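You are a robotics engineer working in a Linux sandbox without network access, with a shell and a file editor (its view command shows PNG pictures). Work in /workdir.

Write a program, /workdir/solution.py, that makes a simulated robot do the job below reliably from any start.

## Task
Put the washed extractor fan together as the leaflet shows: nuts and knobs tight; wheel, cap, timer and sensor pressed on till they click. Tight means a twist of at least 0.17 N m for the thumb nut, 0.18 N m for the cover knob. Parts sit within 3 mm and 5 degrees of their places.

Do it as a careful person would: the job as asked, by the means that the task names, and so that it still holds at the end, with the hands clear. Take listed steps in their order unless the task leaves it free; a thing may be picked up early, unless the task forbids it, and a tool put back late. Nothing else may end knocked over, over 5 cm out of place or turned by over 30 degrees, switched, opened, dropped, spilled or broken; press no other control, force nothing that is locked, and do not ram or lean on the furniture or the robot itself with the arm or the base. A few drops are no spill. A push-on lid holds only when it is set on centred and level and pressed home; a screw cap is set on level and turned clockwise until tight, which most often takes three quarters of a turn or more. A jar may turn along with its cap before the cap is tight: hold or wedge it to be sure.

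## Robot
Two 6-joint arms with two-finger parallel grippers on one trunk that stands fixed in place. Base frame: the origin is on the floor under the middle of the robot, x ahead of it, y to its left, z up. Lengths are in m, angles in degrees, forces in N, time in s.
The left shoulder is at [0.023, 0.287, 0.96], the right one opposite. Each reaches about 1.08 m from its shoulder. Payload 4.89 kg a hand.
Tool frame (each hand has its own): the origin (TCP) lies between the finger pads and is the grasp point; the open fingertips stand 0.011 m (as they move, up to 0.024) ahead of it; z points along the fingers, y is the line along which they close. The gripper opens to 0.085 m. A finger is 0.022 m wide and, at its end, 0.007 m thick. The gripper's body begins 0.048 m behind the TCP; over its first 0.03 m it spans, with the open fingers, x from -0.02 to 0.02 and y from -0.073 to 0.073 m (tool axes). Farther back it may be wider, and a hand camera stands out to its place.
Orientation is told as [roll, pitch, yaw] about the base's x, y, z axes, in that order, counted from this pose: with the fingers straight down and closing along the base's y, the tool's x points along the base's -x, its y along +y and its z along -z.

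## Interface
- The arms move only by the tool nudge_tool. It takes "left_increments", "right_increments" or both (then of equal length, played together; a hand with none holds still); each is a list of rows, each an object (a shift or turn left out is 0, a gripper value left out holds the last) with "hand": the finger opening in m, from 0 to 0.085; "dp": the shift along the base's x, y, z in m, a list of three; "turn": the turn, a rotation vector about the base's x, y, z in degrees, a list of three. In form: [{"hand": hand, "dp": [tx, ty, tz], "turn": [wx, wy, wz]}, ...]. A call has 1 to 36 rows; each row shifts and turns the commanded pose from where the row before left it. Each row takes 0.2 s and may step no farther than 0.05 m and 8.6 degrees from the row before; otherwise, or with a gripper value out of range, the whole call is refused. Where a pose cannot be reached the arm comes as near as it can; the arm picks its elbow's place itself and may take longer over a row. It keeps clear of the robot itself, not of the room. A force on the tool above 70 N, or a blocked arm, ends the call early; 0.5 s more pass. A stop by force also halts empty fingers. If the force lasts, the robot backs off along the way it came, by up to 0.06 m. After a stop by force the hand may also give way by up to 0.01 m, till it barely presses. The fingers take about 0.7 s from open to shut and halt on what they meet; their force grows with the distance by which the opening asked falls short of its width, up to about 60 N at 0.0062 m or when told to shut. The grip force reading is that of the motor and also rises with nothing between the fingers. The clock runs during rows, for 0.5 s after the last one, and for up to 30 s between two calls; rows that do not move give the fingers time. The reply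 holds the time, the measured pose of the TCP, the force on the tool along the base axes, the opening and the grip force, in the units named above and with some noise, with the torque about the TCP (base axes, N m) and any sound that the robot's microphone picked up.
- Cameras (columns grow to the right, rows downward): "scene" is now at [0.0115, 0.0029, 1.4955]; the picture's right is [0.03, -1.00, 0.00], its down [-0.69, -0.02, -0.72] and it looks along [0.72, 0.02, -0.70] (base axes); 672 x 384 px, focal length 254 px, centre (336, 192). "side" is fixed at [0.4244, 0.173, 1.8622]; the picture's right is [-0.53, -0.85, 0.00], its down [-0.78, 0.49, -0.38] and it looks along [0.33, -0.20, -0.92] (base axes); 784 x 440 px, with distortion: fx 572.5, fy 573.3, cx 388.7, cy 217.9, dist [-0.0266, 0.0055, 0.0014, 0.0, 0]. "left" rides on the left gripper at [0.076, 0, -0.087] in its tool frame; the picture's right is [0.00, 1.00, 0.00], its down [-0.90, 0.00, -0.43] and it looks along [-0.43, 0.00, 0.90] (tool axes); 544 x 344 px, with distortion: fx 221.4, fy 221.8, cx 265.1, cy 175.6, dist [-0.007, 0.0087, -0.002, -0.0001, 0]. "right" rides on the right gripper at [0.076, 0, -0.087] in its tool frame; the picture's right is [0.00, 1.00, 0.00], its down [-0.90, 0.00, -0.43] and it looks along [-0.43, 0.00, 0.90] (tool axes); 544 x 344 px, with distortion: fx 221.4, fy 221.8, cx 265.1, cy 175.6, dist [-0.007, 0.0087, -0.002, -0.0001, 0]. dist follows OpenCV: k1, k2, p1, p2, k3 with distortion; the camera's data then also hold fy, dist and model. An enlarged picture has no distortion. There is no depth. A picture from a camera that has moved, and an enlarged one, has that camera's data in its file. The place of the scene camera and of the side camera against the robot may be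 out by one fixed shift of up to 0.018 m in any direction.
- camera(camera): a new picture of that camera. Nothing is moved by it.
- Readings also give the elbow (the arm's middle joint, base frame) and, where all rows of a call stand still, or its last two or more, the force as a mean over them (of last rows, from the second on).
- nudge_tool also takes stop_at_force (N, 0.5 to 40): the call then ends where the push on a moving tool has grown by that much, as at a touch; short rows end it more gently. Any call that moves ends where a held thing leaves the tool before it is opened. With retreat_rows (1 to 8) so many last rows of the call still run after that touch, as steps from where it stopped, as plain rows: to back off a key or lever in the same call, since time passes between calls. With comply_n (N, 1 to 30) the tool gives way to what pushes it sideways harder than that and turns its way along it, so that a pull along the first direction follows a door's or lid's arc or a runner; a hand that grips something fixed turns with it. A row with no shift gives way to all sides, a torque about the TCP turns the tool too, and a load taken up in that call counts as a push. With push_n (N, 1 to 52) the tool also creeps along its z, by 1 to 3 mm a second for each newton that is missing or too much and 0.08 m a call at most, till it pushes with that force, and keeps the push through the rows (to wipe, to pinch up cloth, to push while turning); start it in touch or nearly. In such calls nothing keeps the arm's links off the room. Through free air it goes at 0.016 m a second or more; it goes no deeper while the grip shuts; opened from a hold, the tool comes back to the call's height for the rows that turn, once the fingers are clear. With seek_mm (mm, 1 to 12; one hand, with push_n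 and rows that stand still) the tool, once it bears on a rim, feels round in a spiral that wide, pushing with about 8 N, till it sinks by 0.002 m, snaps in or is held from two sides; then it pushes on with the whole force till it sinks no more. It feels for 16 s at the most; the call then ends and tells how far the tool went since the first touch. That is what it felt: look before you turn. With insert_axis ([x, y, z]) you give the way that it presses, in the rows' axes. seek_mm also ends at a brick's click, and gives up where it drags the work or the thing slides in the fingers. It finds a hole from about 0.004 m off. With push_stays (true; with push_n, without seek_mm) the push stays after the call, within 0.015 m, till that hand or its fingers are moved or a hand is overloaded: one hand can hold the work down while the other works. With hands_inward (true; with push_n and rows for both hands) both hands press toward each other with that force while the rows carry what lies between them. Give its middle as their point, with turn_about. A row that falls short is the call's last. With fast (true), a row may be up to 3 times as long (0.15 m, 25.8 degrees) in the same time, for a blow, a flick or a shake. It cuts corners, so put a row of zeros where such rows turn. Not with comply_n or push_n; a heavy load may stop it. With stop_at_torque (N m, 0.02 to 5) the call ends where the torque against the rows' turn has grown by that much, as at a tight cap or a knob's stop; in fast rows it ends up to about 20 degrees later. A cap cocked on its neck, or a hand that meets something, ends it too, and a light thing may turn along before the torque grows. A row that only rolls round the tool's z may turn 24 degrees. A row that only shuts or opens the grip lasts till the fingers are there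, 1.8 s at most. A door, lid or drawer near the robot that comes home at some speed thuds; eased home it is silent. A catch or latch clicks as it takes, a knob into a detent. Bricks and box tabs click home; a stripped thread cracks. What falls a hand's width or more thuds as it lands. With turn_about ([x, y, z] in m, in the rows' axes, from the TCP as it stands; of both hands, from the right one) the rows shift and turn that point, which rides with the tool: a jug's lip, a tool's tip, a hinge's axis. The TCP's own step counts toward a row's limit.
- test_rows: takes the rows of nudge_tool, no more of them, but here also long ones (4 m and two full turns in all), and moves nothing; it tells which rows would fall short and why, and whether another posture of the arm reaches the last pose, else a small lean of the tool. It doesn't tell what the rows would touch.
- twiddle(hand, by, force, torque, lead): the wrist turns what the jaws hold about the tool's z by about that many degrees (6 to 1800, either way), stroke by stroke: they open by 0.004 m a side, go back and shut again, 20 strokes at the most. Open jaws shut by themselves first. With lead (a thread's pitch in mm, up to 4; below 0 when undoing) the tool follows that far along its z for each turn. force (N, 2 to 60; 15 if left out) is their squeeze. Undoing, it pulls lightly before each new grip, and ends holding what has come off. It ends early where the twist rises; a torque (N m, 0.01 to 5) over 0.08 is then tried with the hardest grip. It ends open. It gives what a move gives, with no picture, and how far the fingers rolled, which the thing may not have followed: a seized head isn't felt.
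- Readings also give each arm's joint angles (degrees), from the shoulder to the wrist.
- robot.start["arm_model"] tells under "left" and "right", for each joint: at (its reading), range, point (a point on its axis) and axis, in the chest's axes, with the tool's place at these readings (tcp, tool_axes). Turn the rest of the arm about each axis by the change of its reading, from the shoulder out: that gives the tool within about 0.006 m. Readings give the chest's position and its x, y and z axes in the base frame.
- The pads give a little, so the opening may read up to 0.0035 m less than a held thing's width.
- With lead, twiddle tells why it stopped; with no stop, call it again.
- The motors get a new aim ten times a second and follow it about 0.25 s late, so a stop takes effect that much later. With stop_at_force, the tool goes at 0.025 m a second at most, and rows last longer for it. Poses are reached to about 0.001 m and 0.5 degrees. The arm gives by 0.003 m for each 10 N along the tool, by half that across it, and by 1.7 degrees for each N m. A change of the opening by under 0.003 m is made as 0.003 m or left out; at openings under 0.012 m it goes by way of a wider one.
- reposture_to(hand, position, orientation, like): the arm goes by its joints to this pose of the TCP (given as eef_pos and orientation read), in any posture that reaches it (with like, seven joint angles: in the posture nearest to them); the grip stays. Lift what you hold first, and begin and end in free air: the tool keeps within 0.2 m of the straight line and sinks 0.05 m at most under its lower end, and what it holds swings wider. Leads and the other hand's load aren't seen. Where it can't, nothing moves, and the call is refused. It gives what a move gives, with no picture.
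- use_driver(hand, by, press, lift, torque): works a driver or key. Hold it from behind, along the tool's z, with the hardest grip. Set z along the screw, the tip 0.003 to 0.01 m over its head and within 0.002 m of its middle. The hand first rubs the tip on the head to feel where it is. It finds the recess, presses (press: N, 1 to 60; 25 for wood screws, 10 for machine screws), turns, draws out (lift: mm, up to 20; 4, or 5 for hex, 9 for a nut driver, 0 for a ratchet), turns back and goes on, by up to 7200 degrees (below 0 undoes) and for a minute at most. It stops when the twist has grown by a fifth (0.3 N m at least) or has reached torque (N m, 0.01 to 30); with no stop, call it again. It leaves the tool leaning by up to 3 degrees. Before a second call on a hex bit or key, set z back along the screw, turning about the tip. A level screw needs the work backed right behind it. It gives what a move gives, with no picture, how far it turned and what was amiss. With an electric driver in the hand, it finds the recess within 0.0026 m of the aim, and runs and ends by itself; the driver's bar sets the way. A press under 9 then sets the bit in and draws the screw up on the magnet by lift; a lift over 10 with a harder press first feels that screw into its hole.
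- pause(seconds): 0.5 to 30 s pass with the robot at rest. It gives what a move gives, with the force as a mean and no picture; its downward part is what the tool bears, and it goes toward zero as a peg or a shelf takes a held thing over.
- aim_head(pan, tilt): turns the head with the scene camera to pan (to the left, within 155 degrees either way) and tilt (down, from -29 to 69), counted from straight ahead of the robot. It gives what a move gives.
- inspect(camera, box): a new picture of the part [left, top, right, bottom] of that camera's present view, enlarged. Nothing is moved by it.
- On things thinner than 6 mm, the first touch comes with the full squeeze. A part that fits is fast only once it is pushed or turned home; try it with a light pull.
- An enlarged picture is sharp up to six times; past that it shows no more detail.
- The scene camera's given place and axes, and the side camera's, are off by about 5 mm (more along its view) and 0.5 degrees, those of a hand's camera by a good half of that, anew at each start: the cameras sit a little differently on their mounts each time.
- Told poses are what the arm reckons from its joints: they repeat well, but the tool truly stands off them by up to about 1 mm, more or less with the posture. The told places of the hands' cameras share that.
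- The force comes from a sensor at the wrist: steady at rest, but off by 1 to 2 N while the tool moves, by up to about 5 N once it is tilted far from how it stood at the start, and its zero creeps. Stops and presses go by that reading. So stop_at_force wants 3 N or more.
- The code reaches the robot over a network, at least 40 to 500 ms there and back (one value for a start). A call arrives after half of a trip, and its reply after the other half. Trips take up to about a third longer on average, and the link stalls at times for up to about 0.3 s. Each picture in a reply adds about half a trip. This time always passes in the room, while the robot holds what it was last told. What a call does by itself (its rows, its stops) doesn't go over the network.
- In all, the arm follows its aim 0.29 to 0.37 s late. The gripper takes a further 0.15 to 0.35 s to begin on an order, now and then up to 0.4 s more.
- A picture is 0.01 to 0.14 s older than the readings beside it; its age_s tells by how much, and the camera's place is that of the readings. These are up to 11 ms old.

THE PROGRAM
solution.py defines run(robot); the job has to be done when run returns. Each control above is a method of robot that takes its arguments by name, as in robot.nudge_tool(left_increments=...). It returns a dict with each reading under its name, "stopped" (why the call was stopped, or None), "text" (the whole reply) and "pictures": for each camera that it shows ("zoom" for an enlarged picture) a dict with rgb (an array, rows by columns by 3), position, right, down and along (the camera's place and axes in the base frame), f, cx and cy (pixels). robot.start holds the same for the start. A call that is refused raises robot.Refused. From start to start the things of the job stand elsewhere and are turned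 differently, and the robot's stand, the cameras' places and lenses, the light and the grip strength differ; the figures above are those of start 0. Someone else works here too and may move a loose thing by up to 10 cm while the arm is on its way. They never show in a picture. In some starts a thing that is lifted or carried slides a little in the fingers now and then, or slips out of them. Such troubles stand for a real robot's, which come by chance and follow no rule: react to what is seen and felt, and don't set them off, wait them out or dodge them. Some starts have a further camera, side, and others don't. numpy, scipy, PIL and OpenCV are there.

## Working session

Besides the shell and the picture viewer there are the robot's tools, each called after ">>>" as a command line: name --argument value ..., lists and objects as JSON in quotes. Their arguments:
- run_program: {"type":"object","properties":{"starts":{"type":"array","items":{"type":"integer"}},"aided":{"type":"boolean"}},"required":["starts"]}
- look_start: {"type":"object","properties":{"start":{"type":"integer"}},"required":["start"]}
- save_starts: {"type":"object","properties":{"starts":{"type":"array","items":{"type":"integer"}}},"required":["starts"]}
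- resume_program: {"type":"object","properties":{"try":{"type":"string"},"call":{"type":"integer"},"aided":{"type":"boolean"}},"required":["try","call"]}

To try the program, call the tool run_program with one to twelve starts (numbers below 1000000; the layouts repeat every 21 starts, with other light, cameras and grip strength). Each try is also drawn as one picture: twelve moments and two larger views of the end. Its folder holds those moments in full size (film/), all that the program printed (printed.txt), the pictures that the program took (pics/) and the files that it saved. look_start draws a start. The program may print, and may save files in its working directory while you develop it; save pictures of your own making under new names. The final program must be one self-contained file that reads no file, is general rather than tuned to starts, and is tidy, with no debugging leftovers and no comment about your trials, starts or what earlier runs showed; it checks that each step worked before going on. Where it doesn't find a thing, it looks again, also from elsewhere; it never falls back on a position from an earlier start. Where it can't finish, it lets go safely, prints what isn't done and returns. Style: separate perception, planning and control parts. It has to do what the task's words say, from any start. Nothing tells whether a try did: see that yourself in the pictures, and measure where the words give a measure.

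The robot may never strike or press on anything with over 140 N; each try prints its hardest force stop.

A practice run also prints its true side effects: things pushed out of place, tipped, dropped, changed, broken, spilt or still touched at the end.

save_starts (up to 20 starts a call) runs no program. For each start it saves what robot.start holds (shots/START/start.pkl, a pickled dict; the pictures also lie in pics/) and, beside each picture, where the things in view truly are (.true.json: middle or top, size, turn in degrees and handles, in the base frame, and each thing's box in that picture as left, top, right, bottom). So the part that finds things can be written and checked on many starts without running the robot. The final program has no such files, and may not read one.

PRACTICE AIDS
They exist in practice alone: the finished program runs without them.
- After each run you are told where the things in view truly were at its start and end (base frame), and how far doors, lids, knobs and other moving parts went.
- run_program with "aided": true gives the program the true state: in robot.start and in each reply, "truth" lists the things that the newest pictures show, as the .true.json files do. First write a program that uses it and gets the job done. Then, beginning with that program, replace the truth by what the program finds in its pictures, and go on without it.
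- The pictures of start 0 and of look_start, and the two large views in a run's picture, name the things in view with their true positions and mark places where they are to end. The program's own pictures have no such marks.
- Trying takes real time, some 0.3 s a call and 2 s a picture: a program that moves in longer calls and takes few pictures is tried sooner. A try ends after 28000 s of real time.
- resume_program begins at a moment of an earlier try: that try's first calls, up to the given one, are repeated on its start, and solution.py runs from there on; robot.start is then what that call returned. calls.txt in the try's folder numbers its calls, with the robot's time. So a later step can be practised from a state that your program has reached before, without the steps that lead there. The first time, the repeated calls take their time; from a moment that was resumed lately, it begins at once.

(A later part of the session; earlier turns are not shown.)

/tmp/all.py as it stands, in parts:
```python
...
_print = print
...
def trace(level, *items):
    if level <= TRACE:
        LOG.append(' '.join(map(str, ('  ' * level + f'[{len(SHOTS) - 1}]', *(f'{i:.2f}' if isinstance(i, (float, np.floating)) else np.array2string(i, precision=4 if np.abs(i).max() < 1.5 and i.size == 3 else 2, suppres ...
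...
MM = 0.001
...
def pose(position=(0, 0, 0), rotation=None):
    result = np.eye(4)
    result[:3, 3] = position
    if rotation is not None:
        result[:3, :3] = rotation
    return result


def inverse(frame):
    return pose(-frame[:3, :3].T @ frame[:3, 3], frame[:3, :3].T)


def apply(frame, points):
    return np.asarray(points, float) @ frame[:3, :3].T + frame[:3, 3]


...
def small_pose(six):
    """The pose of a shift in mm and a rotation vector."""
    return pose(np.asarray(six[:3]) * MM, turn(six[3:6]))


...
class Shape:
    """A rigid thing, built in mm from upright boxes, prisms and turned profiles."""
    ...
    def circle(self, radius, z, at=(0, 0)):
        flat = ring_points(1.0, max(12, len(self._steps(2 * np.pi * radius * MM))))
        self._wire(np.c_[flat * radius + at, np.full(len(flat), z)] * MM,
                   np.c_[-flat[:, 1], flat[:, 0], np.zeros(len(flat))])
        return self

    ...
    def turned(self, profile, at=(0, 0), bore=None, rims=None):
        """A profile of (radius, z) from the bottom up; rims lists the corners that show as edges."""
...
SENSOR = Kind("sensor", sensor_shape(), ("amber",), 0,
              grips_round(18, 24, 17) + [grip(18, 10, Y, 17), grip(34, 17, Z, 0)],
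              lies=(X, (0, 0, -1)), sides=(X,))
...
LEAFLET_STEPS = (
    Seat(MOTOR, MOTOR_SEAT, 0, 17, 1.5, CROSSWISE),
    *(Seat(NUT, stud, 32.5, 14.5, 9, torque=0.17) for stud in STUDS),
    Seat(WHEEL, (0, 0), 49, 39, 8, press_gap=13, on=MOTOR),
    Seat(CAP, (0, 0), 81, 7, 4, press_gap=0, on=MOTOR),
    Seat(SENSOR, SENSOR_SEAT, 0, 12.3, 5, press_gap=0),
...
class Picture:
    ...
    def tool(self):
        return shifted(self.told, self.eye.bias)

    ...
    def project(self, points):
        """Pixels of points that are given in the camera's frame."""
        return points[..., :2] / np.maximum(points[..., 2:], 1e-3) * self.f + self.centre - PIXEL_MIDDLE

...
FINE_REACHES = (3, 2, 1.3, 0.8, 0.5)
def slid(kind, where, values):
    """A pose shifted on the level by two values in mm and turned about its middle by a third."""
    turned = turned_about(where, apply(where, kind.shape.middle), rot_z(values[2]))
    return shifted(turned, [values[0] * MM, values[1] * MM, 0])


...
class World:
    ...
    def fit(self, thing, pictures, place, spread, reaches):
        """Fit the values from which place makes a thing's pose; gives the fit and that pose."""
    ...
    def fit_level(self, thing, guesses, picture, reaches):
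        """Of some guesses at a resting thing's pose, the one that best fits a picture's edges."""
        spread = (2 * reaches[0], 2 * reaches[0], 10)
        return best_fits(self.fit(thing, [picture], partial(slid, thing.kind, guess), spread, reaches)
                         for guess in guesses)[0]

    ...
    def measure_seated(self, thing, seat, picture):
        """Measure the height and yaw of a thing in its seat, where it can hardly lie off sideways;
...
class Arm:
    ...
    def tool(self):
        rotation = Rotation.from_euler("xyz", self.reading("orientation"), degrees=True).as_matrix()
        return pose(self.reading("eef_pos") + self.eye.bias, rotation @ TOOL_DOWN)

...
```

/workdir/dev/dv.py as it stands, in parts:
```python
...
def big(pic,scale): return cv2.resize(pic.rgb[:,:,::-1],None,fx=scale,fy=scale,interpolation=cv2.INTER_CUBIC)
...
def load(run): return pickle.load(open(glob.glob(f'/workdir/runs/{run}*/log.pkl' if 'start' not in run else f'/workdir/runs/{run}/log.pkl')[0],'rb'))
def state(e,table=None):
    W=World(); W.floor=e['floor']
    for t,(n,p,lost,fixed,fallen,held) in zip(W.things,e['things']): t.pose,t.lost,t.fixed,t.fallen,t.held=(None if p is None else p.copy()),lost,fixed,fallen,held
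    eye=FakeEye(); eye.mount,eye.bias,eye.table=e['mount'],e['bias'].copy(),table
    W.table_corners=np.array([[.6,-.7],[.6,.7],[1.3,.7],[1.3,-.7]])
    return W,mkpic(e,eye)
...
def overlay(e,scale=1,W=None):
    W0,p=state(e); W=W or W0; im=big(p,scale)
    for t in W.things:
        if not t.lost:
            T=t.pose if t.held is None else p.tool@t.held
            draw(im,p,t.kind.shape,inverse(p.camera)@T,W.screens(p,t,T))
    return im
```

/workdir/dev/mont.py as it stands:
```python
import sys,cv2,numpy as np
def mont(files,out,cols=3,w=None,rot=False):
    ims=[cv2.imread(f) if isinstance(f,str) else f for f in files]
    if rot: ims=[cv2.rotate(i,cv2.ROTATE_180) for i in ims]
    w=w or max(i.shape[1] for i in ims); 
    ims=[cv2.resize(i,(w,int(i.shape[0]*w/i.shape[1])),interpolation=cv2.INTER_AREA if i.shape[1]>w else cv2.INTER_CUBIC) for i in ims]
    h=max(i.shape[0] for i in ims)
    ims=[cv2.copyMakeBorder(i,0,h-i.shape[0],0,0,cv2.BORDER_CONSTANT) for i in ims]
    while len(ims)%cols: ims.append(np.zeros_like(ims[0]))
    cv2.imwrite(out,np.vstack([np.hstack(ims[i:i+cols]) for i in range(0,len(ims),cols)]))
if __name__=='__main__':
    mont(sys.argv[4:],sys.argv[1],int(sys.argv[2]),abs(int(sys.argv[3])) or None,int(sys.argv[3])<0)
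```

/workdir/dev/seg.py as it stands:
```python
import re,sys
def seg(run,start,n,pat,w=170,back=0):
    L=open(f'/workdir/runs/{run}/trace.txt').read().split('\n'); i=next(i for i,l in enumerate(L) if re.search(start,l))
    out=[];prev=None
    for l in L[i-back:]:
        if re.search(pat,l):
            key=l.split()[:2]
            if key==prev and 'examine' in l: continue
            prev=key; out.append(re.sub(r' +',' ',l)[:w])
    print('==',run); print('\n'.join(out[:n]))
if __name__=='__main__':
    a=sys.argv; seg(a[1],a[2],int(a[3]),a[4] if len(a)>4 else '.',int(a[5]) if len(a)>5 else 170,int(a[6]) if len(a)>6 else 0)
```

```bash
cd /workdir/runs; for r in 03[12]_start*; do grep -B12 "sought to" $r/trace.txt | grep "held \|inserted\|sought" | sed "s/^/$r /" | cut -c1-170; done
```

```text
031_start10   [39] held thumb nut [ 0.24 -0.01  0.04  0.01  0.33 -0.01] support 0.85 share 0.42 | free [-0.46  0.07  0.51  0.04  2.96 -0.03] 0.90
031_start10 [39] inserted to 9.96 off [-0.04  0.34]
031_start10     [39] right 403.60 2 {'push_n': 10, 'seek_mm': 4, 'insert_axis': [0, 0, -1]} [0.7224 0.0165 0.8299] [ 0.1 -1.  29.7] F [-0.5  0.8  0.9] T -0.01 gap 23.90 t
031_start10 [39] sought to 6.66 off [-0.5   0.58]
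031_start10   [70] held sensor [ 0.21  0.13 -0.   -0.01 -0.16 -0.  ] support 0.87 share 0.34 | free [ 1.64  0.22 -2.27 -0.01 -1.21 -0.  ] 0.95
031_start10 [70] inserted to 12.51 off [-0.03  0.23]
031_start10     [70] left 895.40 2 {'push_n': 10, 'seek_mm': 4, 'insert_axis': [0, 0, -1]} [0.8169 0.0784 0.8067] [-0.5  0.  30.9] F [ 0.9 -0.6  1.4] T -0.03 gap 17.70 th
031_start10 [70] sought to 3.59 off [-0.77 -0.26]
031_start18   [98] held knob [-0.04 -0.4  -0.08 -0.03 -0.52  0.03] support 0.87 share 0.54 | free [ 0.57 -0.42 -1.04 -0.01  0.54  0.06] 0.91
031_start18 [98] inserted to 10.58 off [-0.04 -0.4 ]
031_start18     [98] left 1262.80 2 {'push_n': 10, 'seek_mm': 4, 'insert_axis': [0, 0, -1]} [0.7643 0.1922 0.8973] [ -0.1   0.3 -15.1] F [-0.7 -0.3  0.6] T 0.01 gap 29.10
031_start18 [98] sought to 5.18 off [ 0.42 -0.29]
031_start19   [70] held sensor [-0.29 -0.03 -0.01 -0.02  0.31 -0.  ] support 0.87 share 0.34 | free [ 1.03 -0.06 -2.39  0.01 -1.09  0.  ] 0.91
031_start19 [70] inserted to 12.82 off [0.03 0.11]
031_start19     [70] left 867.60 2 {'push_n': 10, 'seek_mm': 4, 'insert_axis': [0, 0, -1]} [0.8179 0.1776 0.8056] [-0.1  0.9 30.1] F [-0.6  0.4  1.9] T 0.01 gap 17.50 the
031_start19 [70] sought to 3.61 off [-0.61  0.09]
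031_start25   [116] held knob [-1.2   0.21 -0.03  0.    0.14 -0.01] support 0.47 share 0.53 | free [ 0.53 -0.37 -5.28  0.    0.34  0.03] 0.91
031_start25 [116] inserted to 12.78 off [-0.02 -0.12]
031_start25     [116] left 1363.10 2 {'push_n': 10, 'seek_mm': 4, 'insert_axis': [0, 0, -1]} [ 0.8146 -0.0418  0.893 ] [ -0.1   0.  -29.8] F [-0.5 -1.3  0.5] T 0.00 gap 2
031_start25 [116] sought to 6.48 off [-1.47  0.37]
031_start28   [27] held motor [ 0.76 -0.18  0.05 -0.14 -0.53 -0.16] support 0.57 share 0.42 | free [-0.22  0.01  1.63 -0.02  0.56 -0.19] 0.60
031_start28 [27] inserted to 15.78 off [-0.23  0.48]
031_start28     [27] right 183.40 2 {'push_n': 10, 'seek_mm': 4, 'insert_axis': [0, 0, -1]} [ 0.7626 -0.0321  0.8339] [-1.9 -2.2 42.9] F [-0.6 -0.1 -0.8] T -0.03 gap 16.0
031_start28 [27] sought to 8.44 off [0.5  2.07]
031_start28   [72] held sensor [-0.52 -0.1  -0.01 -0.02  0.03 -0.  ] support 0.84 share 0.34 | free [ 0.96 -0.12 -2.56 -0.01 -1.8  -0.  ] 0.90
031_start28 [72] inserted to 12.99 off [ 0.22 -0.21]
031_start28     [72] right 883.70 2 {'push_n': 10, 'seek_mm': 4, 'insert_axis': [0, 0, -1]} [0.8179 0.0281 0.8064] [ 0.   1.3 29.8] F [-0.3 -0.9  1.5] T -0.01 gap 18.00 t
031_start28 [72] sought to 3.68 off [-0.11 -0.31]
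031_start28   [91] held cover [-0.18  0.23  0.11  0.01  0.25 -0.18] support 0.76 share 0.19 | free [ 0.89  0.25  0.22  0.02  0.32 -0.18] 0.78
031_start28 [91] inserted to 15.99 off [-0.5  -0.16]
031_start28     [91] left 1073.90 2 {'push_n': 10, 'seek_mm': 4, 'insert_axis': [0, 0, -1]} [ 0.7656 -0.0526  0.8899] [ -0.1  -0.4 -90.1] F [-1.1  0.9 -2.6] T 0.07 gap 12
031_start28 [91] sought to -0.21 off [ 0.68 -3.28]
032_start0   [70] held sensor [-0.14 -0.06 -0.01  0.03 -0.17  0.  ] support 0.86 share 0.34 | free [ 0.99 -0.03 -1.86 -0.01 -1.3  -0.  ] 0.92
032_start0 [70] inserted to 12.29 off [0.   0.36]
032_start0     [70] left 868.00 2 {'push_n': 10, 'seek_mm': 4, 'insert_axis': [0, 0, -1]} [0.8665 0.0793 0.8072] [-0.8  0.4 30. ] F [0.9 0.4 0.3] T 0.00 gap 17.60 the lef
032_start0 [70] sought to 3.68 off [-0.81  0.18]
032_start1   [39] held thumb nut [-0.01 -0.01  0.03 -0.   -0.1  -0.01] support 0.86 share 0.42 | free [-0.6   0.06  0.38  0.02  2.37  0.02] 0.89
032_start1 [39] inserted to 11.78 off [-0.05 -0.14]
032_start1     [39] right 473.30 2 {'push_n': 10, 'seek_mm': 4, 'insert_axis': [0, 0, -1]} [0.772  0.0663 0.8291] [ 0.  -0.2 30.1] F [1.4 0.7 1.7] T 0.03 gap 24.00 the ri
032_start1 [39] sought to 6.08 off [-0.75  0.46]
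032_start1   [101] held knob [ 0.15  0.14 -0.08 -0.04 -0.71  0.01] support 0.88 share 0.54 | free [ 0.75  0.13 -0.98 -0.    0.04 -0.02] 0.92
032_start1 [101] inserted to 10.89 off [0.8 0. ]
032_start1     [101] left 1226.60 2 {'push_n': 10, 'seek_mm': 4, 'insert_axis': [0, 0, -1]} [0.8157 0.1417 0.896 ] [ -0.1   0.2 -15.2] F [ 0.  -0.2  1.3] T -0.01 gap 29.1
032_start1 [101] sought to 5.59 off [ 1.21 -0.33]
032_start11   [61] held sensor [-0.13  0.08 -0.01  0.03  0.24  0.  ] support 0.84 share 0.35 | free [ 1.18  0.11 -2.18  0.01 -0.72  0.  ] 0.93
032_start11 [61] inserted to 12.69 off [-0.15 -0.63]
032_start11     [61] left 867.00 2 {'push_n': 10, 'seek_mm': 4, 'insert_axis': [0, 0, -1]} [0.8178 0.0775 0.8068] [ 0.2  0.1 30. ] F [ 0.  -0.2  2. ] T 0.01 gap 17.70 the
032_start11 [61] sought to 3.37 off [-0.96 -1.07]
032_start15   [27] held motor [ 0.5  -0.05 -0.01 -0.16 -0.49  0.09] support 0.55 share 0.42 | free [-0.    0.01  0.92 -0.19  0.33 -0.02] 0.58
032_start15 [27] inserted to 17.01 off [-0.01  0.12]
032_start15 [27] sought to 16.21 off [ 0.69 -0.97]
032_start15   [28] held motor [-0.48  0.12 -0.01 -0.02  0.04 -0.03] support 0.55 share 0.42 | free [-0.39  0.11 -0.2  -0.02 -0.08 -0.07] 0.55
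032_start15 [28] inserted to 16.32 off [-0.13 -0.64]
032_start15     [28] right 221.40 2 {'push_n': 10, 'seek_mm': 4, 'insert_axis': [0, 0, -1]} [ 0.8643 -0.0888  0.8317] [ 0.   2.9 -0.2] F [-0.3  0.9  1.7] T 0.03 gap 15.60
032_start15 [28] sought to 8.58 off [-3.41 -4.91]
032_start15   [29] held motor [ 0.19 -0.2  -0.    0.02  0.66  0.29] support 0.30 share 0.42 | free [-0.39 -0.11 -1.1   0.02  8.29  0.16] 0.51
032_start15 [29] inserted to 16.83 off [ 0.74 -0.33]
032_start15     [29] right 238.20 2 {'push_n': 10, 'seek_mm': 4, 'insert_axis': [0, 0, -1]} [ 0.8615 -0.0797  0.8312] [-0.4 -8.7  0. ] F [-0.6  0.5 -0.6] T 0.01 gap 15.60
032_start15 [29] sought to 9.36 off [-0.35  3.66]
032_start15   [51] held thumb nut [ 0.26  0.13  0.03 -0.01  0.24  0.01] support 0.84 share 0.42 | free [-0.52  0.1   0.6  -0.02  2.73  0.01] 0.90
032_start15 [51] inserted to 11.96 off [ 0.19 -0.57]
032_start15     [51] right 561.80 2 {'push_n': 10, 'seek_mm': 4, 'insert_axis': [0, 0, -1]} [ 0.8226 -0.0842  0.8295] [-0.3 -0.1 15.2] F [-1.1 -0.6  1.7] T 0.01 gap 24.20
032_start15 [51] sought to 6.57 off [-0.81 -0.45]
032_start2   [39] held thumb nut [ 0.29 -0.14  0.03  0.01 -0.04 -0.01] support 0.82 share 0.42 | free [-0.56 -0.01  0.72  0.01  2.33 -0.  ] 0.88
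032_start2 [39] inserted to 11.97 off [-0.46 -0.09]
032_start2     [39] right 492.60 2 {'push_n': 10, 'seek_mm': 4, 'insert_axis': [0, 0, -1]} [0.7223 0.0655 0.829 ] [ 0.1 -1.  29.9] F [-0.2  0.2  0.4] T 0.02 gap 24.00 the
032_start2 [39] sought to 6.17 off [-0.91 -0.39]
032_start2   [61] held sensor [-0.02  0.2  -0.   -0.01  0.14  0.  ] support 0.86 share 0.35 | free [ 1.4   0.21 -2.41 -0.03 -1.48 -0.  ] 0.90
032_start2 [61] inserted to 12.46 off [-0.6  -0.35]
032_start2     [61] left 917.10 2 {'push_n': 10, 'seek_mm': 4, 'insert_axis': [0, 0, -1]} [0.8175 0.1282 0.8071] [ 0.2  1.  30.4] F [0.9 0.2 0.5] T -0.02 gap 18.10 the le
032_start2 [61] sought to 3.53 off [-1.11 -0.55]
032_start2   [89] held knob [ 0.09  0.26 -0.05 -0.02 -0.45 -0.01] support 0.89 share 0.54 | free [ 0.56  0.28 -0.75 -0.02  0.61  0.01] 0.92
032_start2 [89] inserted to 10.96 off [0.09 0.61]
032_start2     [89] left 1191.10 2 {'push_n': 10, 'seek_mm': 4, 'insert_axis': [0, 0, -1]} [0.7645 0.1419 0.8971] [ -0.1  -0.2 -15.2] F [ 1.6  0.3 -0.5] T 0.02 gap 29.20 
032_start2 [89] sought to 5.36 off [ 0.22 -0.21]
032_start24   [65] held sensor [-0.34 -0.01 -0.01 -0.02  0.08  0.  ] support 0.84 share 0.35 | free [ 1.12 -0.03 -2.45  0.   -1.35  0.  ] 0.93
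032_start24 [65] inserted to 12.88 off [0.01 0.3 ]
032_start24     [65] right 802.80 2 {'push_n': 10, 'seek_mm': 4, 'insert_axis': [0, 0, -1]} [0.8177 0.0274 0.8065] [ 0.5  0.9 30.3] F [-0.9  0.2  0.7] T -0.03 gap 17.80 t
032_start24 [65] sought to 3.88 off [-0.32 -0.55]
032_start7   [61] held sensor [-0.1  -0.05 -0.01 -0.03  0.26  0.  ] support 0.84 share 0.34 | free [ 1.29 -0.09 -2.24 -0.   -0.77  0.  ] 0.92
032_start7 [61] inserted to 12.35 off [-0.15  0.13]
032_start7     [61] right 752.20 2 {'push_n': 10, 'seek_mm': 4, 'insert_axis': [0, 0, -1]} [0.8173 0.0277 0.8062] [ 0.2  0.5 30. ] F [-0.5 -0.2  1.1] T 0.02 gap 18.10 the
032_start7 [61] sought to 3.45 off [-0.36 -0.25]
032_start8   [76] held sensor [-0.21  0.04 -0.01 -0.03  0.13 -0.  ] support 0.84 share 0.34 | free [ 1.31  0.03 -2.38 -0.01 -0.99 -0.  ] 0.92
032_start8 [76] inserted to 12.81 off [-0.25 -0.28]
032_start8     [76] left 944.50 2 {'push_n': 10, 'seek_mm': 4, 'insert_axis': [0, 0, -1]} [0.8177 0.1296 0.8058] [ 0.   1.1 30. ] F [-1.   1.1  1.8] T 0.00 gap 18.10 the 
032_start8 [76] sought to 3.70 off [-0.43 -0.29]
032_start9   [87] held cover [ 0.14 -0.08 -0.01 -0.03 -0.41 -0.37] support 0.85 share 0.19 | free [-1.27 -0.07 -0.04 -0.02 -0.43 -0.36] 0.85
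032_start9 [87] inserted to 16.01 off [ 0.2  -0.97]
032_start9     [87] left 1207.60 2 {'push_n': 10, 'seek_mm': 4, 'insert_axis': [0, 0, -1]} [0.7645 0.0527 0.8906] [  0.1   0.2 -90.1] F [-1.1  0.8 -0.3] T 0.02 gap 12.70 
032_start9 [87] sought to 0.01 off [0.22 1.33]
032_start9   [99] held knob [-0.1  -0.22 -0.08 -0.02  0.07 -0.  ] support 0.88 share 0.54 | free [ 0.38 -0.22 -0.79 -0.01  0.97  0.01] 0.90
032_start9 [99] inserted to 12.08 off [0.2 0.1]
032_start9     [99] left 1406.20 2 {'push_n': 10, 'seek_mm': 4, 'insert_axis': [0, 0, -1]} [ 0.7643 -0.0411  0.897 ] [  0.   -0.1 -29.6] F [-1.1  0.7  2.4] T 0.01 gap 29.
032_start9 [99] sought to 5.79 off [-1.03  0.07]
```

```bash
cd /workdir/dev; python seg.py 032_start0 '\[68\] plan sensor' 40 . 200; python - <<'EOF'
from dv import *
import dv; dv.TRACE=0
ims=[]
for run,i in (('032_start0',70),('032_start7',61)):
    L=load(run); e=L[i]; W,p=state(e)
    th=[t for t in W.things if t.held is not None][0]
    tr=[t for t in e['truth'] if 'sensor' in t['name']]
    dv._print(apply(p.tool@th.held,[0,0,.017]),tr[0]['centre'] if tr else None, p.tool[:3,3], e['bias'])
    ims.append(overlay(e,1.5))
cv2.imwrite('/tmp/a.png',np.hstack([i[:min(j.shape[0] for j in ims)] for i in ims]))
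EOF
```

```text
== 032_start0
[68] plan sensor left cost 1.00 gap 28.00 grasp [ 0. 0. 0. -30.] to [0.867 0.0782 0.764 ] [ 0. 0. 0. 30.08] True
 [69] measure sensor support 0.90 share 0.59 moved [-0.06 0.48] turn -0.01
 [69] left 844.10 8 {'stop_at_force': 5} [ 0.7004 -0.229 0.7813] [ 0. 0.3 -30. ] F [ 0.4 -0.1 -2. ] T 0.01 gap 26.80
 [70] held sensor [-0.14 -0.06 -0.01 0.03 -0.17 0. ] support 0.86 share 0.34 | free [ 0.99 -0.03 -1.86 -0.01 -1.3 -0. ] 0.92
 [70] align [ 0.58 -0.81] support 0.73 evidence 31.65 bias [ 1.0938 0.0545 -0.1 ]
 [70] left 861.90 11 {'stop_at_force': 6} [0.868 0.0794 0.8158] [-0.2 1.2 30. ] F [-0.1 0. -1.1] T 0.00 gap 17.60 stopped in row 5: 
[70] inserted to 12.29 off [0. 0.36]
 [70] left 868.00 2 {'push_n': 10, 'seek_mm': 4, 'insert_axis': [0, 0, -1]} [0.8665 0.0793 0.8072] [-0.8 0.4 30. ] F [0.9 0.4 0.3] T 0.00 gap 17.60 the left tool went since the first touch: [-0.0013, 
[70] sought to 3.68 off [-0.81 0.18]
 [70] left 880.00 8 {'stop_at_force': 4} [0.8669 0.0779 0.8231] [ 0. 0.2 -14.9] F [ 0.5 -0.3 0.2] T -0.01 gap 0.00 stopped in row 7: 
 [70] left 881.40 3 {'push_n': 18, 'insert_axis': [0, 0, -1]} [0.8677 0.0775 0.823 ] [ 0. -0.2 -14.9] F [-2.9 0.9 18. ] T 0.00 gap 0.00
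 [70] left 882.80 3 {'push_n': 26, 'insert_axis': [0, 0, -1]} [0.8675 0.0771 0.8228] [ 0.1 -0.3 -15. ] F [-3.3 1.1 24.3] T 0.00 gap 0.00
 [70] left 884.30 3 {'push_n': 34, 'insert_axis': [0, 0, -1]} [0.8671 0.0779 0.8218] [ 0. -0.3 -15. ] F [-8.8 3.1 33.3] T 0.00 gap 0.00 heard: snap
 [70] left 886.10 5 {'push_n': 3, 'insert_axis': [0, 0, -1]} [0.8671 0.0779 0.822 ] [ 0. 0. -15.] F [-0.8 0. 2.6] T 0.00 gap 0.00
[70] pressed to 0.00 True
 [71] align [-0.3 0.62] support 0.79 evidence 70.51 bias [ 0.5142 0.8603 -0.1 ]
 [71] seated sensor [ 0.13 0.11 0.95 -0.25 0.15 -0.01] height 0.95 support 0.83 share 0.55
[71] DONE sensor 0.95 891.40
[71] plan timer right cost 7.69 gap 46.00 grasp [ 18.36 41.09 0. -24.08] to [ 0.7 -0.17 0.74] [-22.5 -38.97 0. -30. ] False
 [72] confirm timer score 0.93 shown 1.00 support 0.91 share 0.84 moved [0.36 0.02]
 [73] measure timer support 0.93 share 0.84 moved [-0.12 0.01] turn -0.11
[73] plan timer right cost 7.69 gap 46.00 grasp [ 18.44 41.05 0. -24.19] to [ 0.7 -0.17 0.74] [-22.5 -38.97 0. -30. ] False
 [74] measure timer support 0.84 share 0.80 moved [-0.05 0.05] turn -0.10
 [74] right 914.80 9 {'stop_at_force': 5} [ 0.6766 -0.1367 0.7672] [ 0.1 45.3 -24.1] F [ 0.2 -0.4 -1. ] T 0.02 gap 46.00
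 [75] held timer [ 0.28 0.1 0.09 0.02 0.16 -0.02] support 0.85 share 0.66 | free [-0.02 0.07 0.74 -0. 1.68 0.03] 0.83
 [75] right 925.20 13 {'stop_at_force': 3.5} [ 0.6869 -0.163 0.7808] [ 0.4 -45.2 -30.2] F [0.3 1.3 0.8] T -0.18 gap 36.10 stopped in row 3: 
 [78] confirm filter score 0.86 shown 1.00 support 0.71 share 0.74 moved [ 0.39 -0.78]
 [78] suspects timer [[0.701, -0.168, 0.745]]
 [81] suspects timer [[0.699, -0.17, 0.744]]
 [81] examine timer [ 0.6983 -0.1697 0.7577] down [-0.0006 0.0018 -1. ] low 0.67 support 0.82 share 1.00 evidence 340.59
[81] plan timer right cost 0.61 gap 36.00 grasp [ 0.05 0.09 0. 59.38] to [ 0.8652 -0.0598 0.764 ] [ 0.04 0. 0. 90.08] True
 [83] measure timer support 0.94 share 1.00 moved [0.1 0.33] turn 0.81
[83] plan timer right cost 0.61 gap 36.00 grasp [ 0.05 0.09 0. 60.18] to [ 0.8652 -0.0598 0.764 ] [ 0.04 0. 0. 90.08] True
 [84] measure timer support 0.90 share 1.00 moved [-0.05 0.19] turn 0.53
 [84] right 994.60 8 {'stop_at_force': 5} [ 0.6984 -0.1692 0.7818] [ 0. -0.1 60.8] F [ 0.1 0.7 -0.1] T 0.00 gap 36.30
 [85] held timer [-0.02 0.09 0.02 0.05 -0.22 0.04] support 0.89 share 0.75 | free [-0.17 0.11 0.2 0.03 -0.3 0.12] 0.88
 [85] align [ 0.18 -0.21] support 0.80 evidence 59.45 bias [ 0.3224 -0.1282 0.3 ]
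 [85] right 1007.70 11 {'stop_at_force': 6} [ 0.8655 -0.0598 0.8144] [ 0.1 0. 90. ] F [0.3 0.5 0.3] T -0.01 gap 26.00 stopped in row 7: 
[85] inserted to 9.19 off [0.18 0.04]
 [85] right 1009.10 3 {'push_n': 18, 'insert_axis': [0, 0, -1]} [ 0.8653 -0.0595 0.8114] [ 0. 0. 90.] F [-3.6 -1.1 13.7] T 0.01 gap 26.00
[0.867 0.078 0.804] [0.866, 0.078, 0.804] [0.867 0.078 0.828] [ 0.001  0.    -0.   ]
[0.817 0.027 0.804] [0.816, 0.027, 0.804] [0.816 0.027 0.828] [0. 0. 0.]
```

```bash
cd /workdir/dev; cat > t_sens.py <<'EOF'
from dv import *
import dv; dv.TRACE=0
import re
S=[]
for run in ['032_start%d'%k for k in (0,7,8,9,11,24,15,1,2,5)]:
    L=load(run); txt=open(f'/workdir/runs/{run}/trace.txt').read()
    i=int(re.findall(r'\[(\d+)\] held sensor',txt)[-1]); S.append(L[i]); del L
pickle.dump(S,open('/tmp/sens.pkl','wb'))
ims=[]
for e in S[:3]:
    W,p=state(e); a=big(p,1); th=[t for t in W.things if t.held is not None][0]
    px=p.project(apply(inverse(p.camera)@p.tool@th.held,th.kind.shape.corners)); lo=np.maximum(px.min(0).astype(int)-25,0); hi=px.max(0).astype(int)+25
    o=overlay(e,3)[lo[1]*3:hi[1]*3,lo[0]*3:hi[0]*3]; r=big(p,3)[lo[1]*3:hi[1]*3,lo[0]*3:hi[0]*3]
    ims.append(cv2.resize(np.hstack([r,o]),(900,int(900*o.shape[0]/o.shape[1]/2))))
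cv2.imwrite('/tmp/a.png',np.vstack(ims[:2]))
EOF
python t_sens.py
```

```text
(no output)
```

View /tmp/a.png

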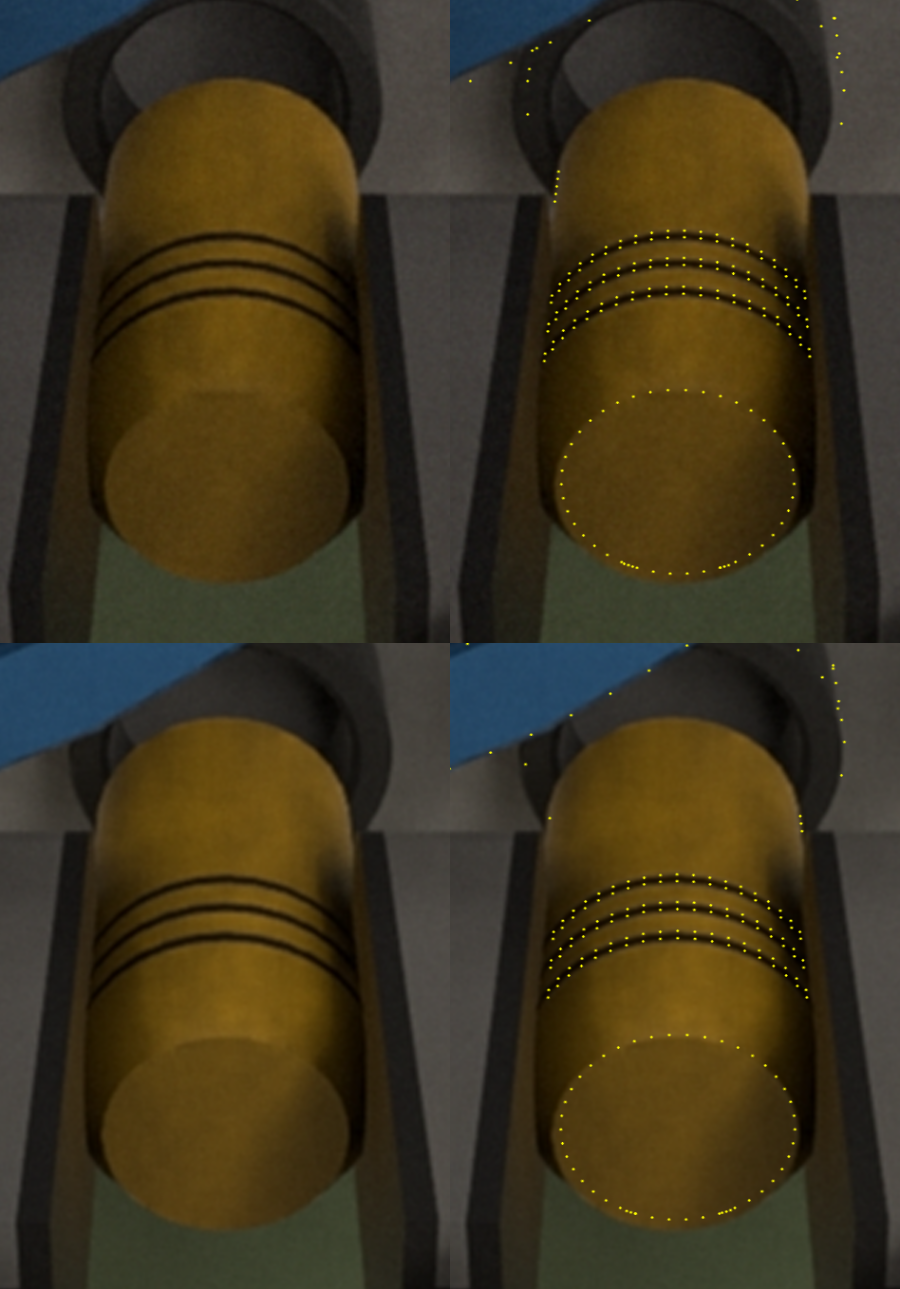

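```bash
cd /workdir/dev; cat src/20_shapes.py | sed -n 1,175p; cat src/22_models.py | sed -n 1,76p
```

```text
# ======================================================================================
# Shapes: wire models for finding things, with the solids that hide the wires
# ======================================================================================

def ring_points(radius, count, phase=0.0):
    angles = np.radians(phase) + np.arange(count) * 2 * np.pi / count
    return radius * np.stack([np.cos(angles), np.sin(angles)], 1)


def rectangle(size_x, size_y):
    return np.array([[1, 1], [-1, 1], [-1, -1], [1, -1]]) * [size_x / 2, size_y / 2]


def extruded(outline, low, high):
    return np.vstack([np.c_[outline, np.full(len(outline), z)] for z in (low, high)])


def hull_planes(corners):
    """Rows (n, d) with n.x <= d inside the convex hull of some points."""
    return np.unique(np.round(ConvexHull(corners).equations, 7), axis=0) * [1, 1, 1, -1]


def ray_span(planes, starts, rays):
    """Where each ray enters and leaves a convex solid, as multiples of its length."""
    speed = rays @ planes[:, :3].T
    speed[np.abs(speed) < 1e-12] = 1e-12
    at = (planes[:, 3] - starts @ planes[:, :3].T) / speed
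    return np.where(speed < 0, at, -np.inf).max(1), np.where(speed >= 0, at, np.inf).min(1)


class Shape:
    """A rigid thing, built in mm from upright boxes, prisms and turned profiles."""

    SKIN = 0.25 * MM

    def __init__(self, spacing=1.5):
        self.spacing = spacing * MM
        self.points, self.tangents = np.zeros((0, 3)), np.zeros((0, 3))
        self.cones, self.fillets = [], []
        self.solids, self.hulls = [], []

    def _wire(self, points, tangents):
        self.points = np.vstack([self.points, points])
        self.tangents = np.vstack([self.tangents, unit(tangents)])

    def _steps(self, length):
        count = max(2, int(length / self.spacing + 0.37))
        return (np.arange(count)[:, None] + 0.5) / count

    def line(self, a, b, trim=0.0):
        a, b = np.array(a) * MM, np.array(b) * MM
        cut = unit(b - a) * trim * MM
        points = a + cut + self._steps(np.linalg.norm(b - a)) * (b - a - 2 * cut)
        self._wire(points, np.tile(b - a, (len(points), 1)))
        return self

    def circle(self, radius, z, at=(0, 0)):
        flat = ring_points(1.0, max(12, len(self._steps(2 * np.pi * radius * MM))))
        self._wire(np.c_[flat * radius + at, np.full(len(flat), z)] * MM,
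                   np.c_[-flat[:, 1], flat[:, 0], np.zeros(len(flat))])
        return self

    def polygon(self, corners, trim=0.0):
        for a, b in zip(corners, np.roll(corners, -1, 0)):
            self.line(a, b, trim)
        return self

    def loop(self, outline, z, trim=0.0):
        return self.polygon(np.c_[outline, np.full(len(outline), z)], trim)

    def convex(self, corners, hollow=None, inset=0.0):
        corners = np.array(corners, float) * MM
        outer = hull_planes(corners) - [0, 0, 0, inset * MM]
        self.solids.append((outer, None if hollow is None else hull_planes(hollow * MM)))
        self.hulls.append(corners)
        return self

    def solid(self, outline, low, high, cavity=None):
        hollow = None if cavity is None else extruded(cavity, low - 9, high + 9)
        return self.convex(extruded(outline, low, high), hollow)

    def prism(self, outline, low, high, cavity=None, foot=True, trim=0.0):
        self.solid(outline, low, high, cavity).loop(outline, high, trim)
        if foot:
            self.loop(outline, low, trim)
        if cavity is not None:
            self.loop(cavity, high, trim)
        if len(outline) == 4 and high - low > 6:
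            for corner in outline:
                self.line([*corner, low], [*corner, high], max(trim, 1.0))
        return self

    def block(self, size, low, radius, at=(0, 0)):
        """A box whose edges are rounded."""
        middle, half = np.array([*at, low + size[2] / 2]), np.array(size) / 2 - radius
        self.convex(extruded(rectangle(*size[:2]) + at, low, low + size[2]), inset=0.3 * radius)
        for along, first, second in (np.roll(np.eye(3), k, 0) for k in range(3)):
            for a, b in ((first, second), (first, -second), (-first, second), (-first, -second)):
                steps = self._steps(2 * half @ along * MM) * 2 - 1
                if half @ along > 2:
                    axis = (middle + (a + b + steps * along) * half) * MM
                    self.fillets.append((axis, along, a, b, radius * MM))
        return self

    def turned(self, profile, at=(0, 0), bore=None, rims=None):
        """A profile of (radius, z) from the bottom up; rims lists the corners that show as edges."""
        cavity = None if bore is None else ring_points(bore, 24) + at
        for (r0, z0), (r1, z1) in zip(profile, profile[1:]):
            if z1 > z0:
                corners = [np.c_[ring_points(r, 24) + at, np.full(24, z)] for r, z in ((r0, z0), (r1, z1))]
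                self.convex(np.vstack(corners), None if bore is None else extruded(cavity, z0 - 9, z1 + 9))
                self.cones.append((np.array(at) * MM, r0 * MM, z0 * MM, r1 * MM, z1 * MM))
        for index in range(len(profile)) if rims is None else rims:
            self.circle(*profile[index], at)
        if bore is not None:
            self.circle(bore, profile[-1][1], at)
        return self

    @cached_property
    def corners(self):
        return np.vstack(self.hulls)

    @cached_property
    def middle(self):
        return (self.corners.min(0) + self.corners.max(0)) / 2

    @cached_property
    def radius(self):
        return float(np.linalg.norm(self.corners - self.middle, axis=1).max())

    @cached_property
    def centroid(self):
        volumes = [ConvexHull(hull).volume for hull in self.hulls]
        return np.average([hull.mean(0) for hull in self.hulls], 0, volumes)

    def wires(self, eye):
        """Points and directions of the edges and of the outlines that round faces show to an eye."""
        points, tangents = [self.points], [self.tangents]
        for at, r0, z0, r1, z1 in self.cones:
            away = eye[:2] - at
            grazing = (r0 + (r1 - r0) / (z1 - z0) * (eye[2] - z0)) / max(np.linalg.norm(away), 1e-9)
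            if abs(grazing) > 0.95 or z1 - z0 < 1.5 * MM:
                continue
            for side in (1, -1):
                angle = math.atan2(away[1], away[0]) + side * math.acos(grazing)
                out = np.array([math.cos(angle), math.sin(angle)])
                a, b = np.r_[at + r0 * out, z0], np.r_[at + r1 * out, z1]
                points.append(a + self._steps(z1 - z0) * (b - a))
                tangents.append(np.tile(unit(b - a), (len(points[-1]), 1)))
        for axis, along, a, b, radius in self.fillets:
            on_a, on_b = (eye - axis[0]) @ a, (eye - axis[0]) @ b
            if on_a > 0 or on_b > 0:
                out = a + b if min(on_a, on_b) > 0 else abs(on_b) * a + abs(on_a) * b
                points.append(axis + radius * unit(out))
                tangents.append(np.tile(along, (len(axis), 1)))
        return np.vstack(points), np.vstack(tangents)

    def hides(self, points, eye, grow=-SKIN):
        """Which points this shape, grown all round by so much, hides from an eye."""
        rays = eye - points
        hidden = np.zeros(len(points), bool)
        for outer, inner in self.solids:
            enter, leave = ray_span(outer + [0, 0, 0, grow], points, rays)
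            enter, leave = np.maximum(enter, 0), np.minimum(leave, 1)
            hit = enter < leave
            if inner is not None and hit.any():
                hole_enter, hole_leave = ray_span(inner - [0, 0, 0, grow], points, rays)
                hit &= (hole_enter > enter) | (hole_leave < leave)
            hidden |= hit
        return hidden


# ======================================================================================
# Models of the fan's parts (mm, from the middle of each one's underside) and of the gripper
# ======================================================================================

PLATE_SIZE, PLATE_HEIGHT, COVER_HEIGHT = np.array([176, 236]), 24, 99.5
MOTOR_SEAT, SENSOR_SEAT, TIMER_SEAT, FILTER_SEAT = (0, 16), (52, 78), (50, -60), (-38, -52)
STUDS = ((42, 16), (-42, 16))
POSTS = ((0, 92), (0, -92))


def plate_shape():
    """The base plate on its battens, from the middle of its top face."""
    shape = Shape(3).prism(rectangle(*PLATE_SIZE), -4.5, 0, trim=2)
    for side in (90, -90):
        shape.prism(rectangle(209.5, 29.5) + (0, side), -PLATE_HEIGHT, -4.5, trim=1)
    for at in STUDS:
        shape.turned([(6.1, 0), (6.1, 30.5), (3, 30.5), (3, 46), (2, 47)], at, rims=[0, 1, 4])
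    for at in POSTS:
        shape.turned([(7.8, 0), (6.6, 97), (3, 97), (3, 112), (2, 113)], at, rims=[0, 1, 4])
    shape.turned([(27.9, 0), (27.9, 6)], MOTOR_SEAT, bore=24.7, rims=[1])
    shape.turned([(12.3, 0), (12.3, 12.3)], SENSOR_SEAT)
    shape.prism(rectangle(33, 43) + TIMER_SEAT, 0, 13, trim=1)
    return shape.prism(rectangle(67.4, 21.4) + FILTER_SEAT, 0, 15, trim=1)


def motor_shape():
    shape = Shape().turned([(24, 0), (24, 30)]).circle(24, 9).circle(24, 20.5)
    shape.prism(rectangle(22, 106), 30, 32.5, foot=False).circle(3.7, 32.5, (0, 42)).circle(3.7, 32.5, (0, -42))
    return shape.turned([(8, 32.5), (8, 49), (3, 49), (3, 87), (2, 88)], rims=[0, 1, 4])


def nut_shape():
    shape = Shape(1).turned([(7, 0), (7, 3.5)], rims=[0])
    return shape.prism(ring_points(12.45, 12), 3.5, 13).circle(3.4, 13).circle(3.4, 0)


def wheel_shape():
    shape = Shape(2).turned([(46, 0), (46, 3)], rims=[0]).turned([(46, 20), (46, 22.5)], bore=40.9, rims=[1])
    shape.solid(ring_points(44, 24), 3, 20, cavity=ring_points(35, 24))
    return shape.turned([(11, 3), (11, 32)], bore=3.1, rims=[1])


def cap_shape():
    return Shape(1).turned([(9, 0), (9, 7.5), (8, 11.2), (5, 12)], rims=[0, 2])


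def sensor_shape():
    shape = Shape(1).turned([(7.7, 0), (9, 1), (9, 31.3), (6.7, 34)], rims=[0, 3])
    for stripe in (21.6, 24.6, 27.6):
        shape.circle(9, stripe - 0.37).circle(9, stripe + 0.37)
    return shape


def timer_shape():
    return Shape(1).block((36, 26, 34), 0, 2).circle(6.1, 36)


def filter_shape():
    shape = Shape().block((14, 60, 50), 0, 1.5)
    for x in (7, -7):
        shape.polygon([(x, 25, 5), (x, 25, 45), (x, -25, 45), (x, -25, 5)])
    return shape


def cover_shape():
    shape = Shape(3).prism(rectangle(224, 164), 0, COVER_HEIGHT, trim=2).block((66, 13, 21), 95.5, 2)
    return shape.circle(3.45, COVER_HEIGHT, (92, 0)).circle(3.45, COVER_HEIGHT, (-92, 0))


def knob_shape():
    shape = Shape(1).turned([(9, 0), (9, 6)], rims=[0]).prism(ring_points(15, 12), 6, 17)
    return shape.prism(ring_points(12, 12), 17, 20, foot=False)
```

```bash
cd /workdir/dev; cat > t_sens2.py <<'EOF'
from dv import *
import dv; dv.TRACE=0
S=pickle.load(open('/tmp/sens.pkl','rb'))
def mk(rt=6.7,h=34,rs=9,z0=21.6,rims=(0,3),zc=31.3,rb=7.7,zb=1):
    shape = Shape(1).turned([(rb, 0), (9, zb), (9, zc), (rt, h)], rims=rims)
    for stripe in (z0,z0+3,z0+6): shape.circle(rs, stripe - 0.37).circle(rs, stripe + 0.37)
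    return shape
ST=[state(e) for e in S]
def test(**k):
    SENSOR.shape=mk(**k); A=[];B=[]
    for W,p in ST:
        thing=[t for t in W.things if t.held is not None][0]; pads=pose([0,0,.016])
        place=lambda v: p.tool@pads@small_pose(v)@inverse(pads)@thing.held
        a,_=W.fit(thing,[p],place,(2,1,.3,.5,2,1),FINE_REACHES); b,_=W.fit(thing,[p],place,(5,1,5,.5,8,8),(8,5)+FINE_REACHES)
        A.append([*a.values[[0,4]],a.support,a.evidence]);B.append([*b.values[[0,2,4]],b.support,b.evidence])
    dv._print(k,np.median(A,0).round(2),np.median(B,0).round(2))
test()
test(rt=7); test(rt=7,zc=32); test(rt=7,rs=9.1); test(rt=7,rs=9.15,z0=21.5); test(rt=7.1,rs=9.1); test(rt=7,rims=(0,1,3)); test(rt=7,rims=(1,3),zb=2,rb=7); test(rt=7,z0=22,rs=9.1); test(rt=7,z0=21,rs=9.1)
EOF
python t_sens2.py
```

```text
{} [-0.11  0.17  0.85 76.26] [ 1.31 -2.41 -1.18  0.92 86.4 ]
{'rt': 7} [-0.12  0.23  0.91 89.22] [ 0.73 -1.24  0.46  0.95 94.96]
{'rt': 7, 'zc': 32} [-0.12  0.3   0.92 86.09] [ 0.77 -1.28  0.33  0.95 91.62]
{'rt': 7, 'rs': 9.1} [-0.2   0.28  0.94 94.01] [ 0.41 -0.94  0.45  0.96 96.79]
{'rt': 7, 'rs': 9.15, 'z0': 21.5} [-0.32  0.28  0.95 96.17] [ 0.03 -0.57  0.37  0.96 96.78]
{'rt': 7.1, 'rs': 9.1} [-0.2   0.38  0.95 94.6 ] [ 0.1  -0.41  0.73  0.95 96.33]
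{'rt': 7, 'rims': (0, 1, 3)} [ -0.14   0.21   0.92 103.9 ] [  0.61  -1.21  -0.27   0.95 107.06]
{'rt': 7, 'rims': (1, 3), 'zb': 2, 'rb': 7} [ -0.01   0.91   0.93 104.39] [  0.76  -1.33   0.82   0.96 110.79]
{'rt': 7, 'z0': 22, 'rs': 9.1} [-0.37  0.1   0.85 79.52] [-0.19 -0.23  0.17  0.86 80.03]
{'rt': 7, 'z0': 21, 'rs': 9.1} [-0.61  0.    0.95 94.97] [-0.91  0.43  0.13  0.94 94.67]
```

```bash
cd /workdir/dev; cat > t_sens3.py <<'EOF'
exec(open('t_sens2.py').read().split('test()\n')[0])
import re
M=[];Q=[]
for run in ['032_start%d'%k for k in (0,7,8,9,11,24,1,2)]:
    L=load(run); txt=open(f'/workdir/runs/{run}/trace.txt').read()
    M+=[state(L[int(i)]) for i in re.findall(r'\[(\d+)\] measure sensor',txt)[:2]]
    Q+=[state(L[int(i)]) for i in re.findall(r'\[(\d+)\] seated sensor',txt)[:1]]; del L
def test2(**k):
    test(**k); o=[];q=[]
    for W,p in M:
        th=[t for t in W.things if t.kind is SENSOR][0]
        a,w=W.fit_level(th,[th.pose],p,FINE_REACHES); b,_=W.fit_level(th,[slid(SENSOR,w,(0,0,180))],p,FINE_REACHES); o.append([a.support,a.evidence,b.support,b.evidence])
    for W,p in Q:
        th=[t for t in W.things if t.kind is SENSOR][0]; P=th.pose.copy(); W.measure_seated(th,LEAFLET_STEPS[5],p); q.append((th.pose[2,3]-W.plate.pose[2,3])/MM); th.pose=P
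    dv._print('    lying',np.median(o,0).round(2),np.min(o,0).round(2),'seated',np.round(q,1))
test2()
test2(rt=7.05,rs=9.15,z0=21.4,rims=(0,1,3),zc=32)
test2(rt=7.05,rs=9.15,z0=21.4,rims=(0,3),zc=32)
test2(rt=7.05,rs=9.15,z0=21.4,rims=(0,1,3),zc=32,zb=1.5,rb=7.5)
test2(rt=7.05,rs=9.15,z0=21.4,rims=(0,1,3),zc=32,zb=2,rb=7)
EOF
python t_sens3.py
```

```text
{} [-0.11  0.17  0.85 76.26] [ 1.31 -2.41 -1.18  0.92 86.4 ]
    lying [  0.92 157.8    0.56  49.54] [  0.76 100.14   0.48  26.17] seated [0.9 1.9 1.4 1.5 1.9 1.1 3.4 0.3]
{'rt': 7.05, 'rs': 9.15, 'z0': 21.4, 'rims': (0, 1, 3), 'zc': 32} [ -0.34   0.57   0.96 109.55] [ -0.15  -0.3    0.56   0.96 109.33]
    lying [  0.9  182.15   0.6   72.45] [  0.87 152.2    0.51  41.14] seated [ 0.2  1.1  0.7  0.7  1.2  1.4  3.2 -0. ]
{'rt': 7.05, 'rs': 9.15, 'z0': 21.4, 'rims': (0, 3), 'zc': 32} [-0.38  0.32  0.96 94.15] [-0.21 -0.26  0.52  0.96 93.8 ]
    lying [  0.92 170.32   0.61  67.74] [  0.89 144.28   0.53  44.19] seated [ 0.2  1.1  0.7  0.7  1.2  1.4  3.2 -0. ]
{'rt': 7.05, 'rs': 9.15, 'z0': 21.4, 'rims': (0, 1, 3), 'zc': 32, 'zb': 1.5, 'rb': 7.5} [ -0.3    0.67   0.95 107.49] [ -0.1   -0.33   0.96   0.96 108.82]
    lying [  0.87 169.1    0.61  76.03] [  0.79 141.6    0.51  41.74] seated [ 0.2  1.1  0.7  0.7  1.2  1.4  3.2 -0. ]
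{'rt': 7.05, 'rs': 9.15, 'z0': 21.4, 'rims': (0, 1, 3), 'zc': 32, 'zb': 2, 'rb': 7} [ -0.31   0.86   0.94 105.07] [ -0.02  -0.36   1.17   0.95 106.87]
    lying [  0.85 162.26   0.61  78.35] [  0.73 117.42   0.54  50.42] seated [ 0.2  1.1  0.7  0.7  1.2  1.4  3.2 -0. ]
```

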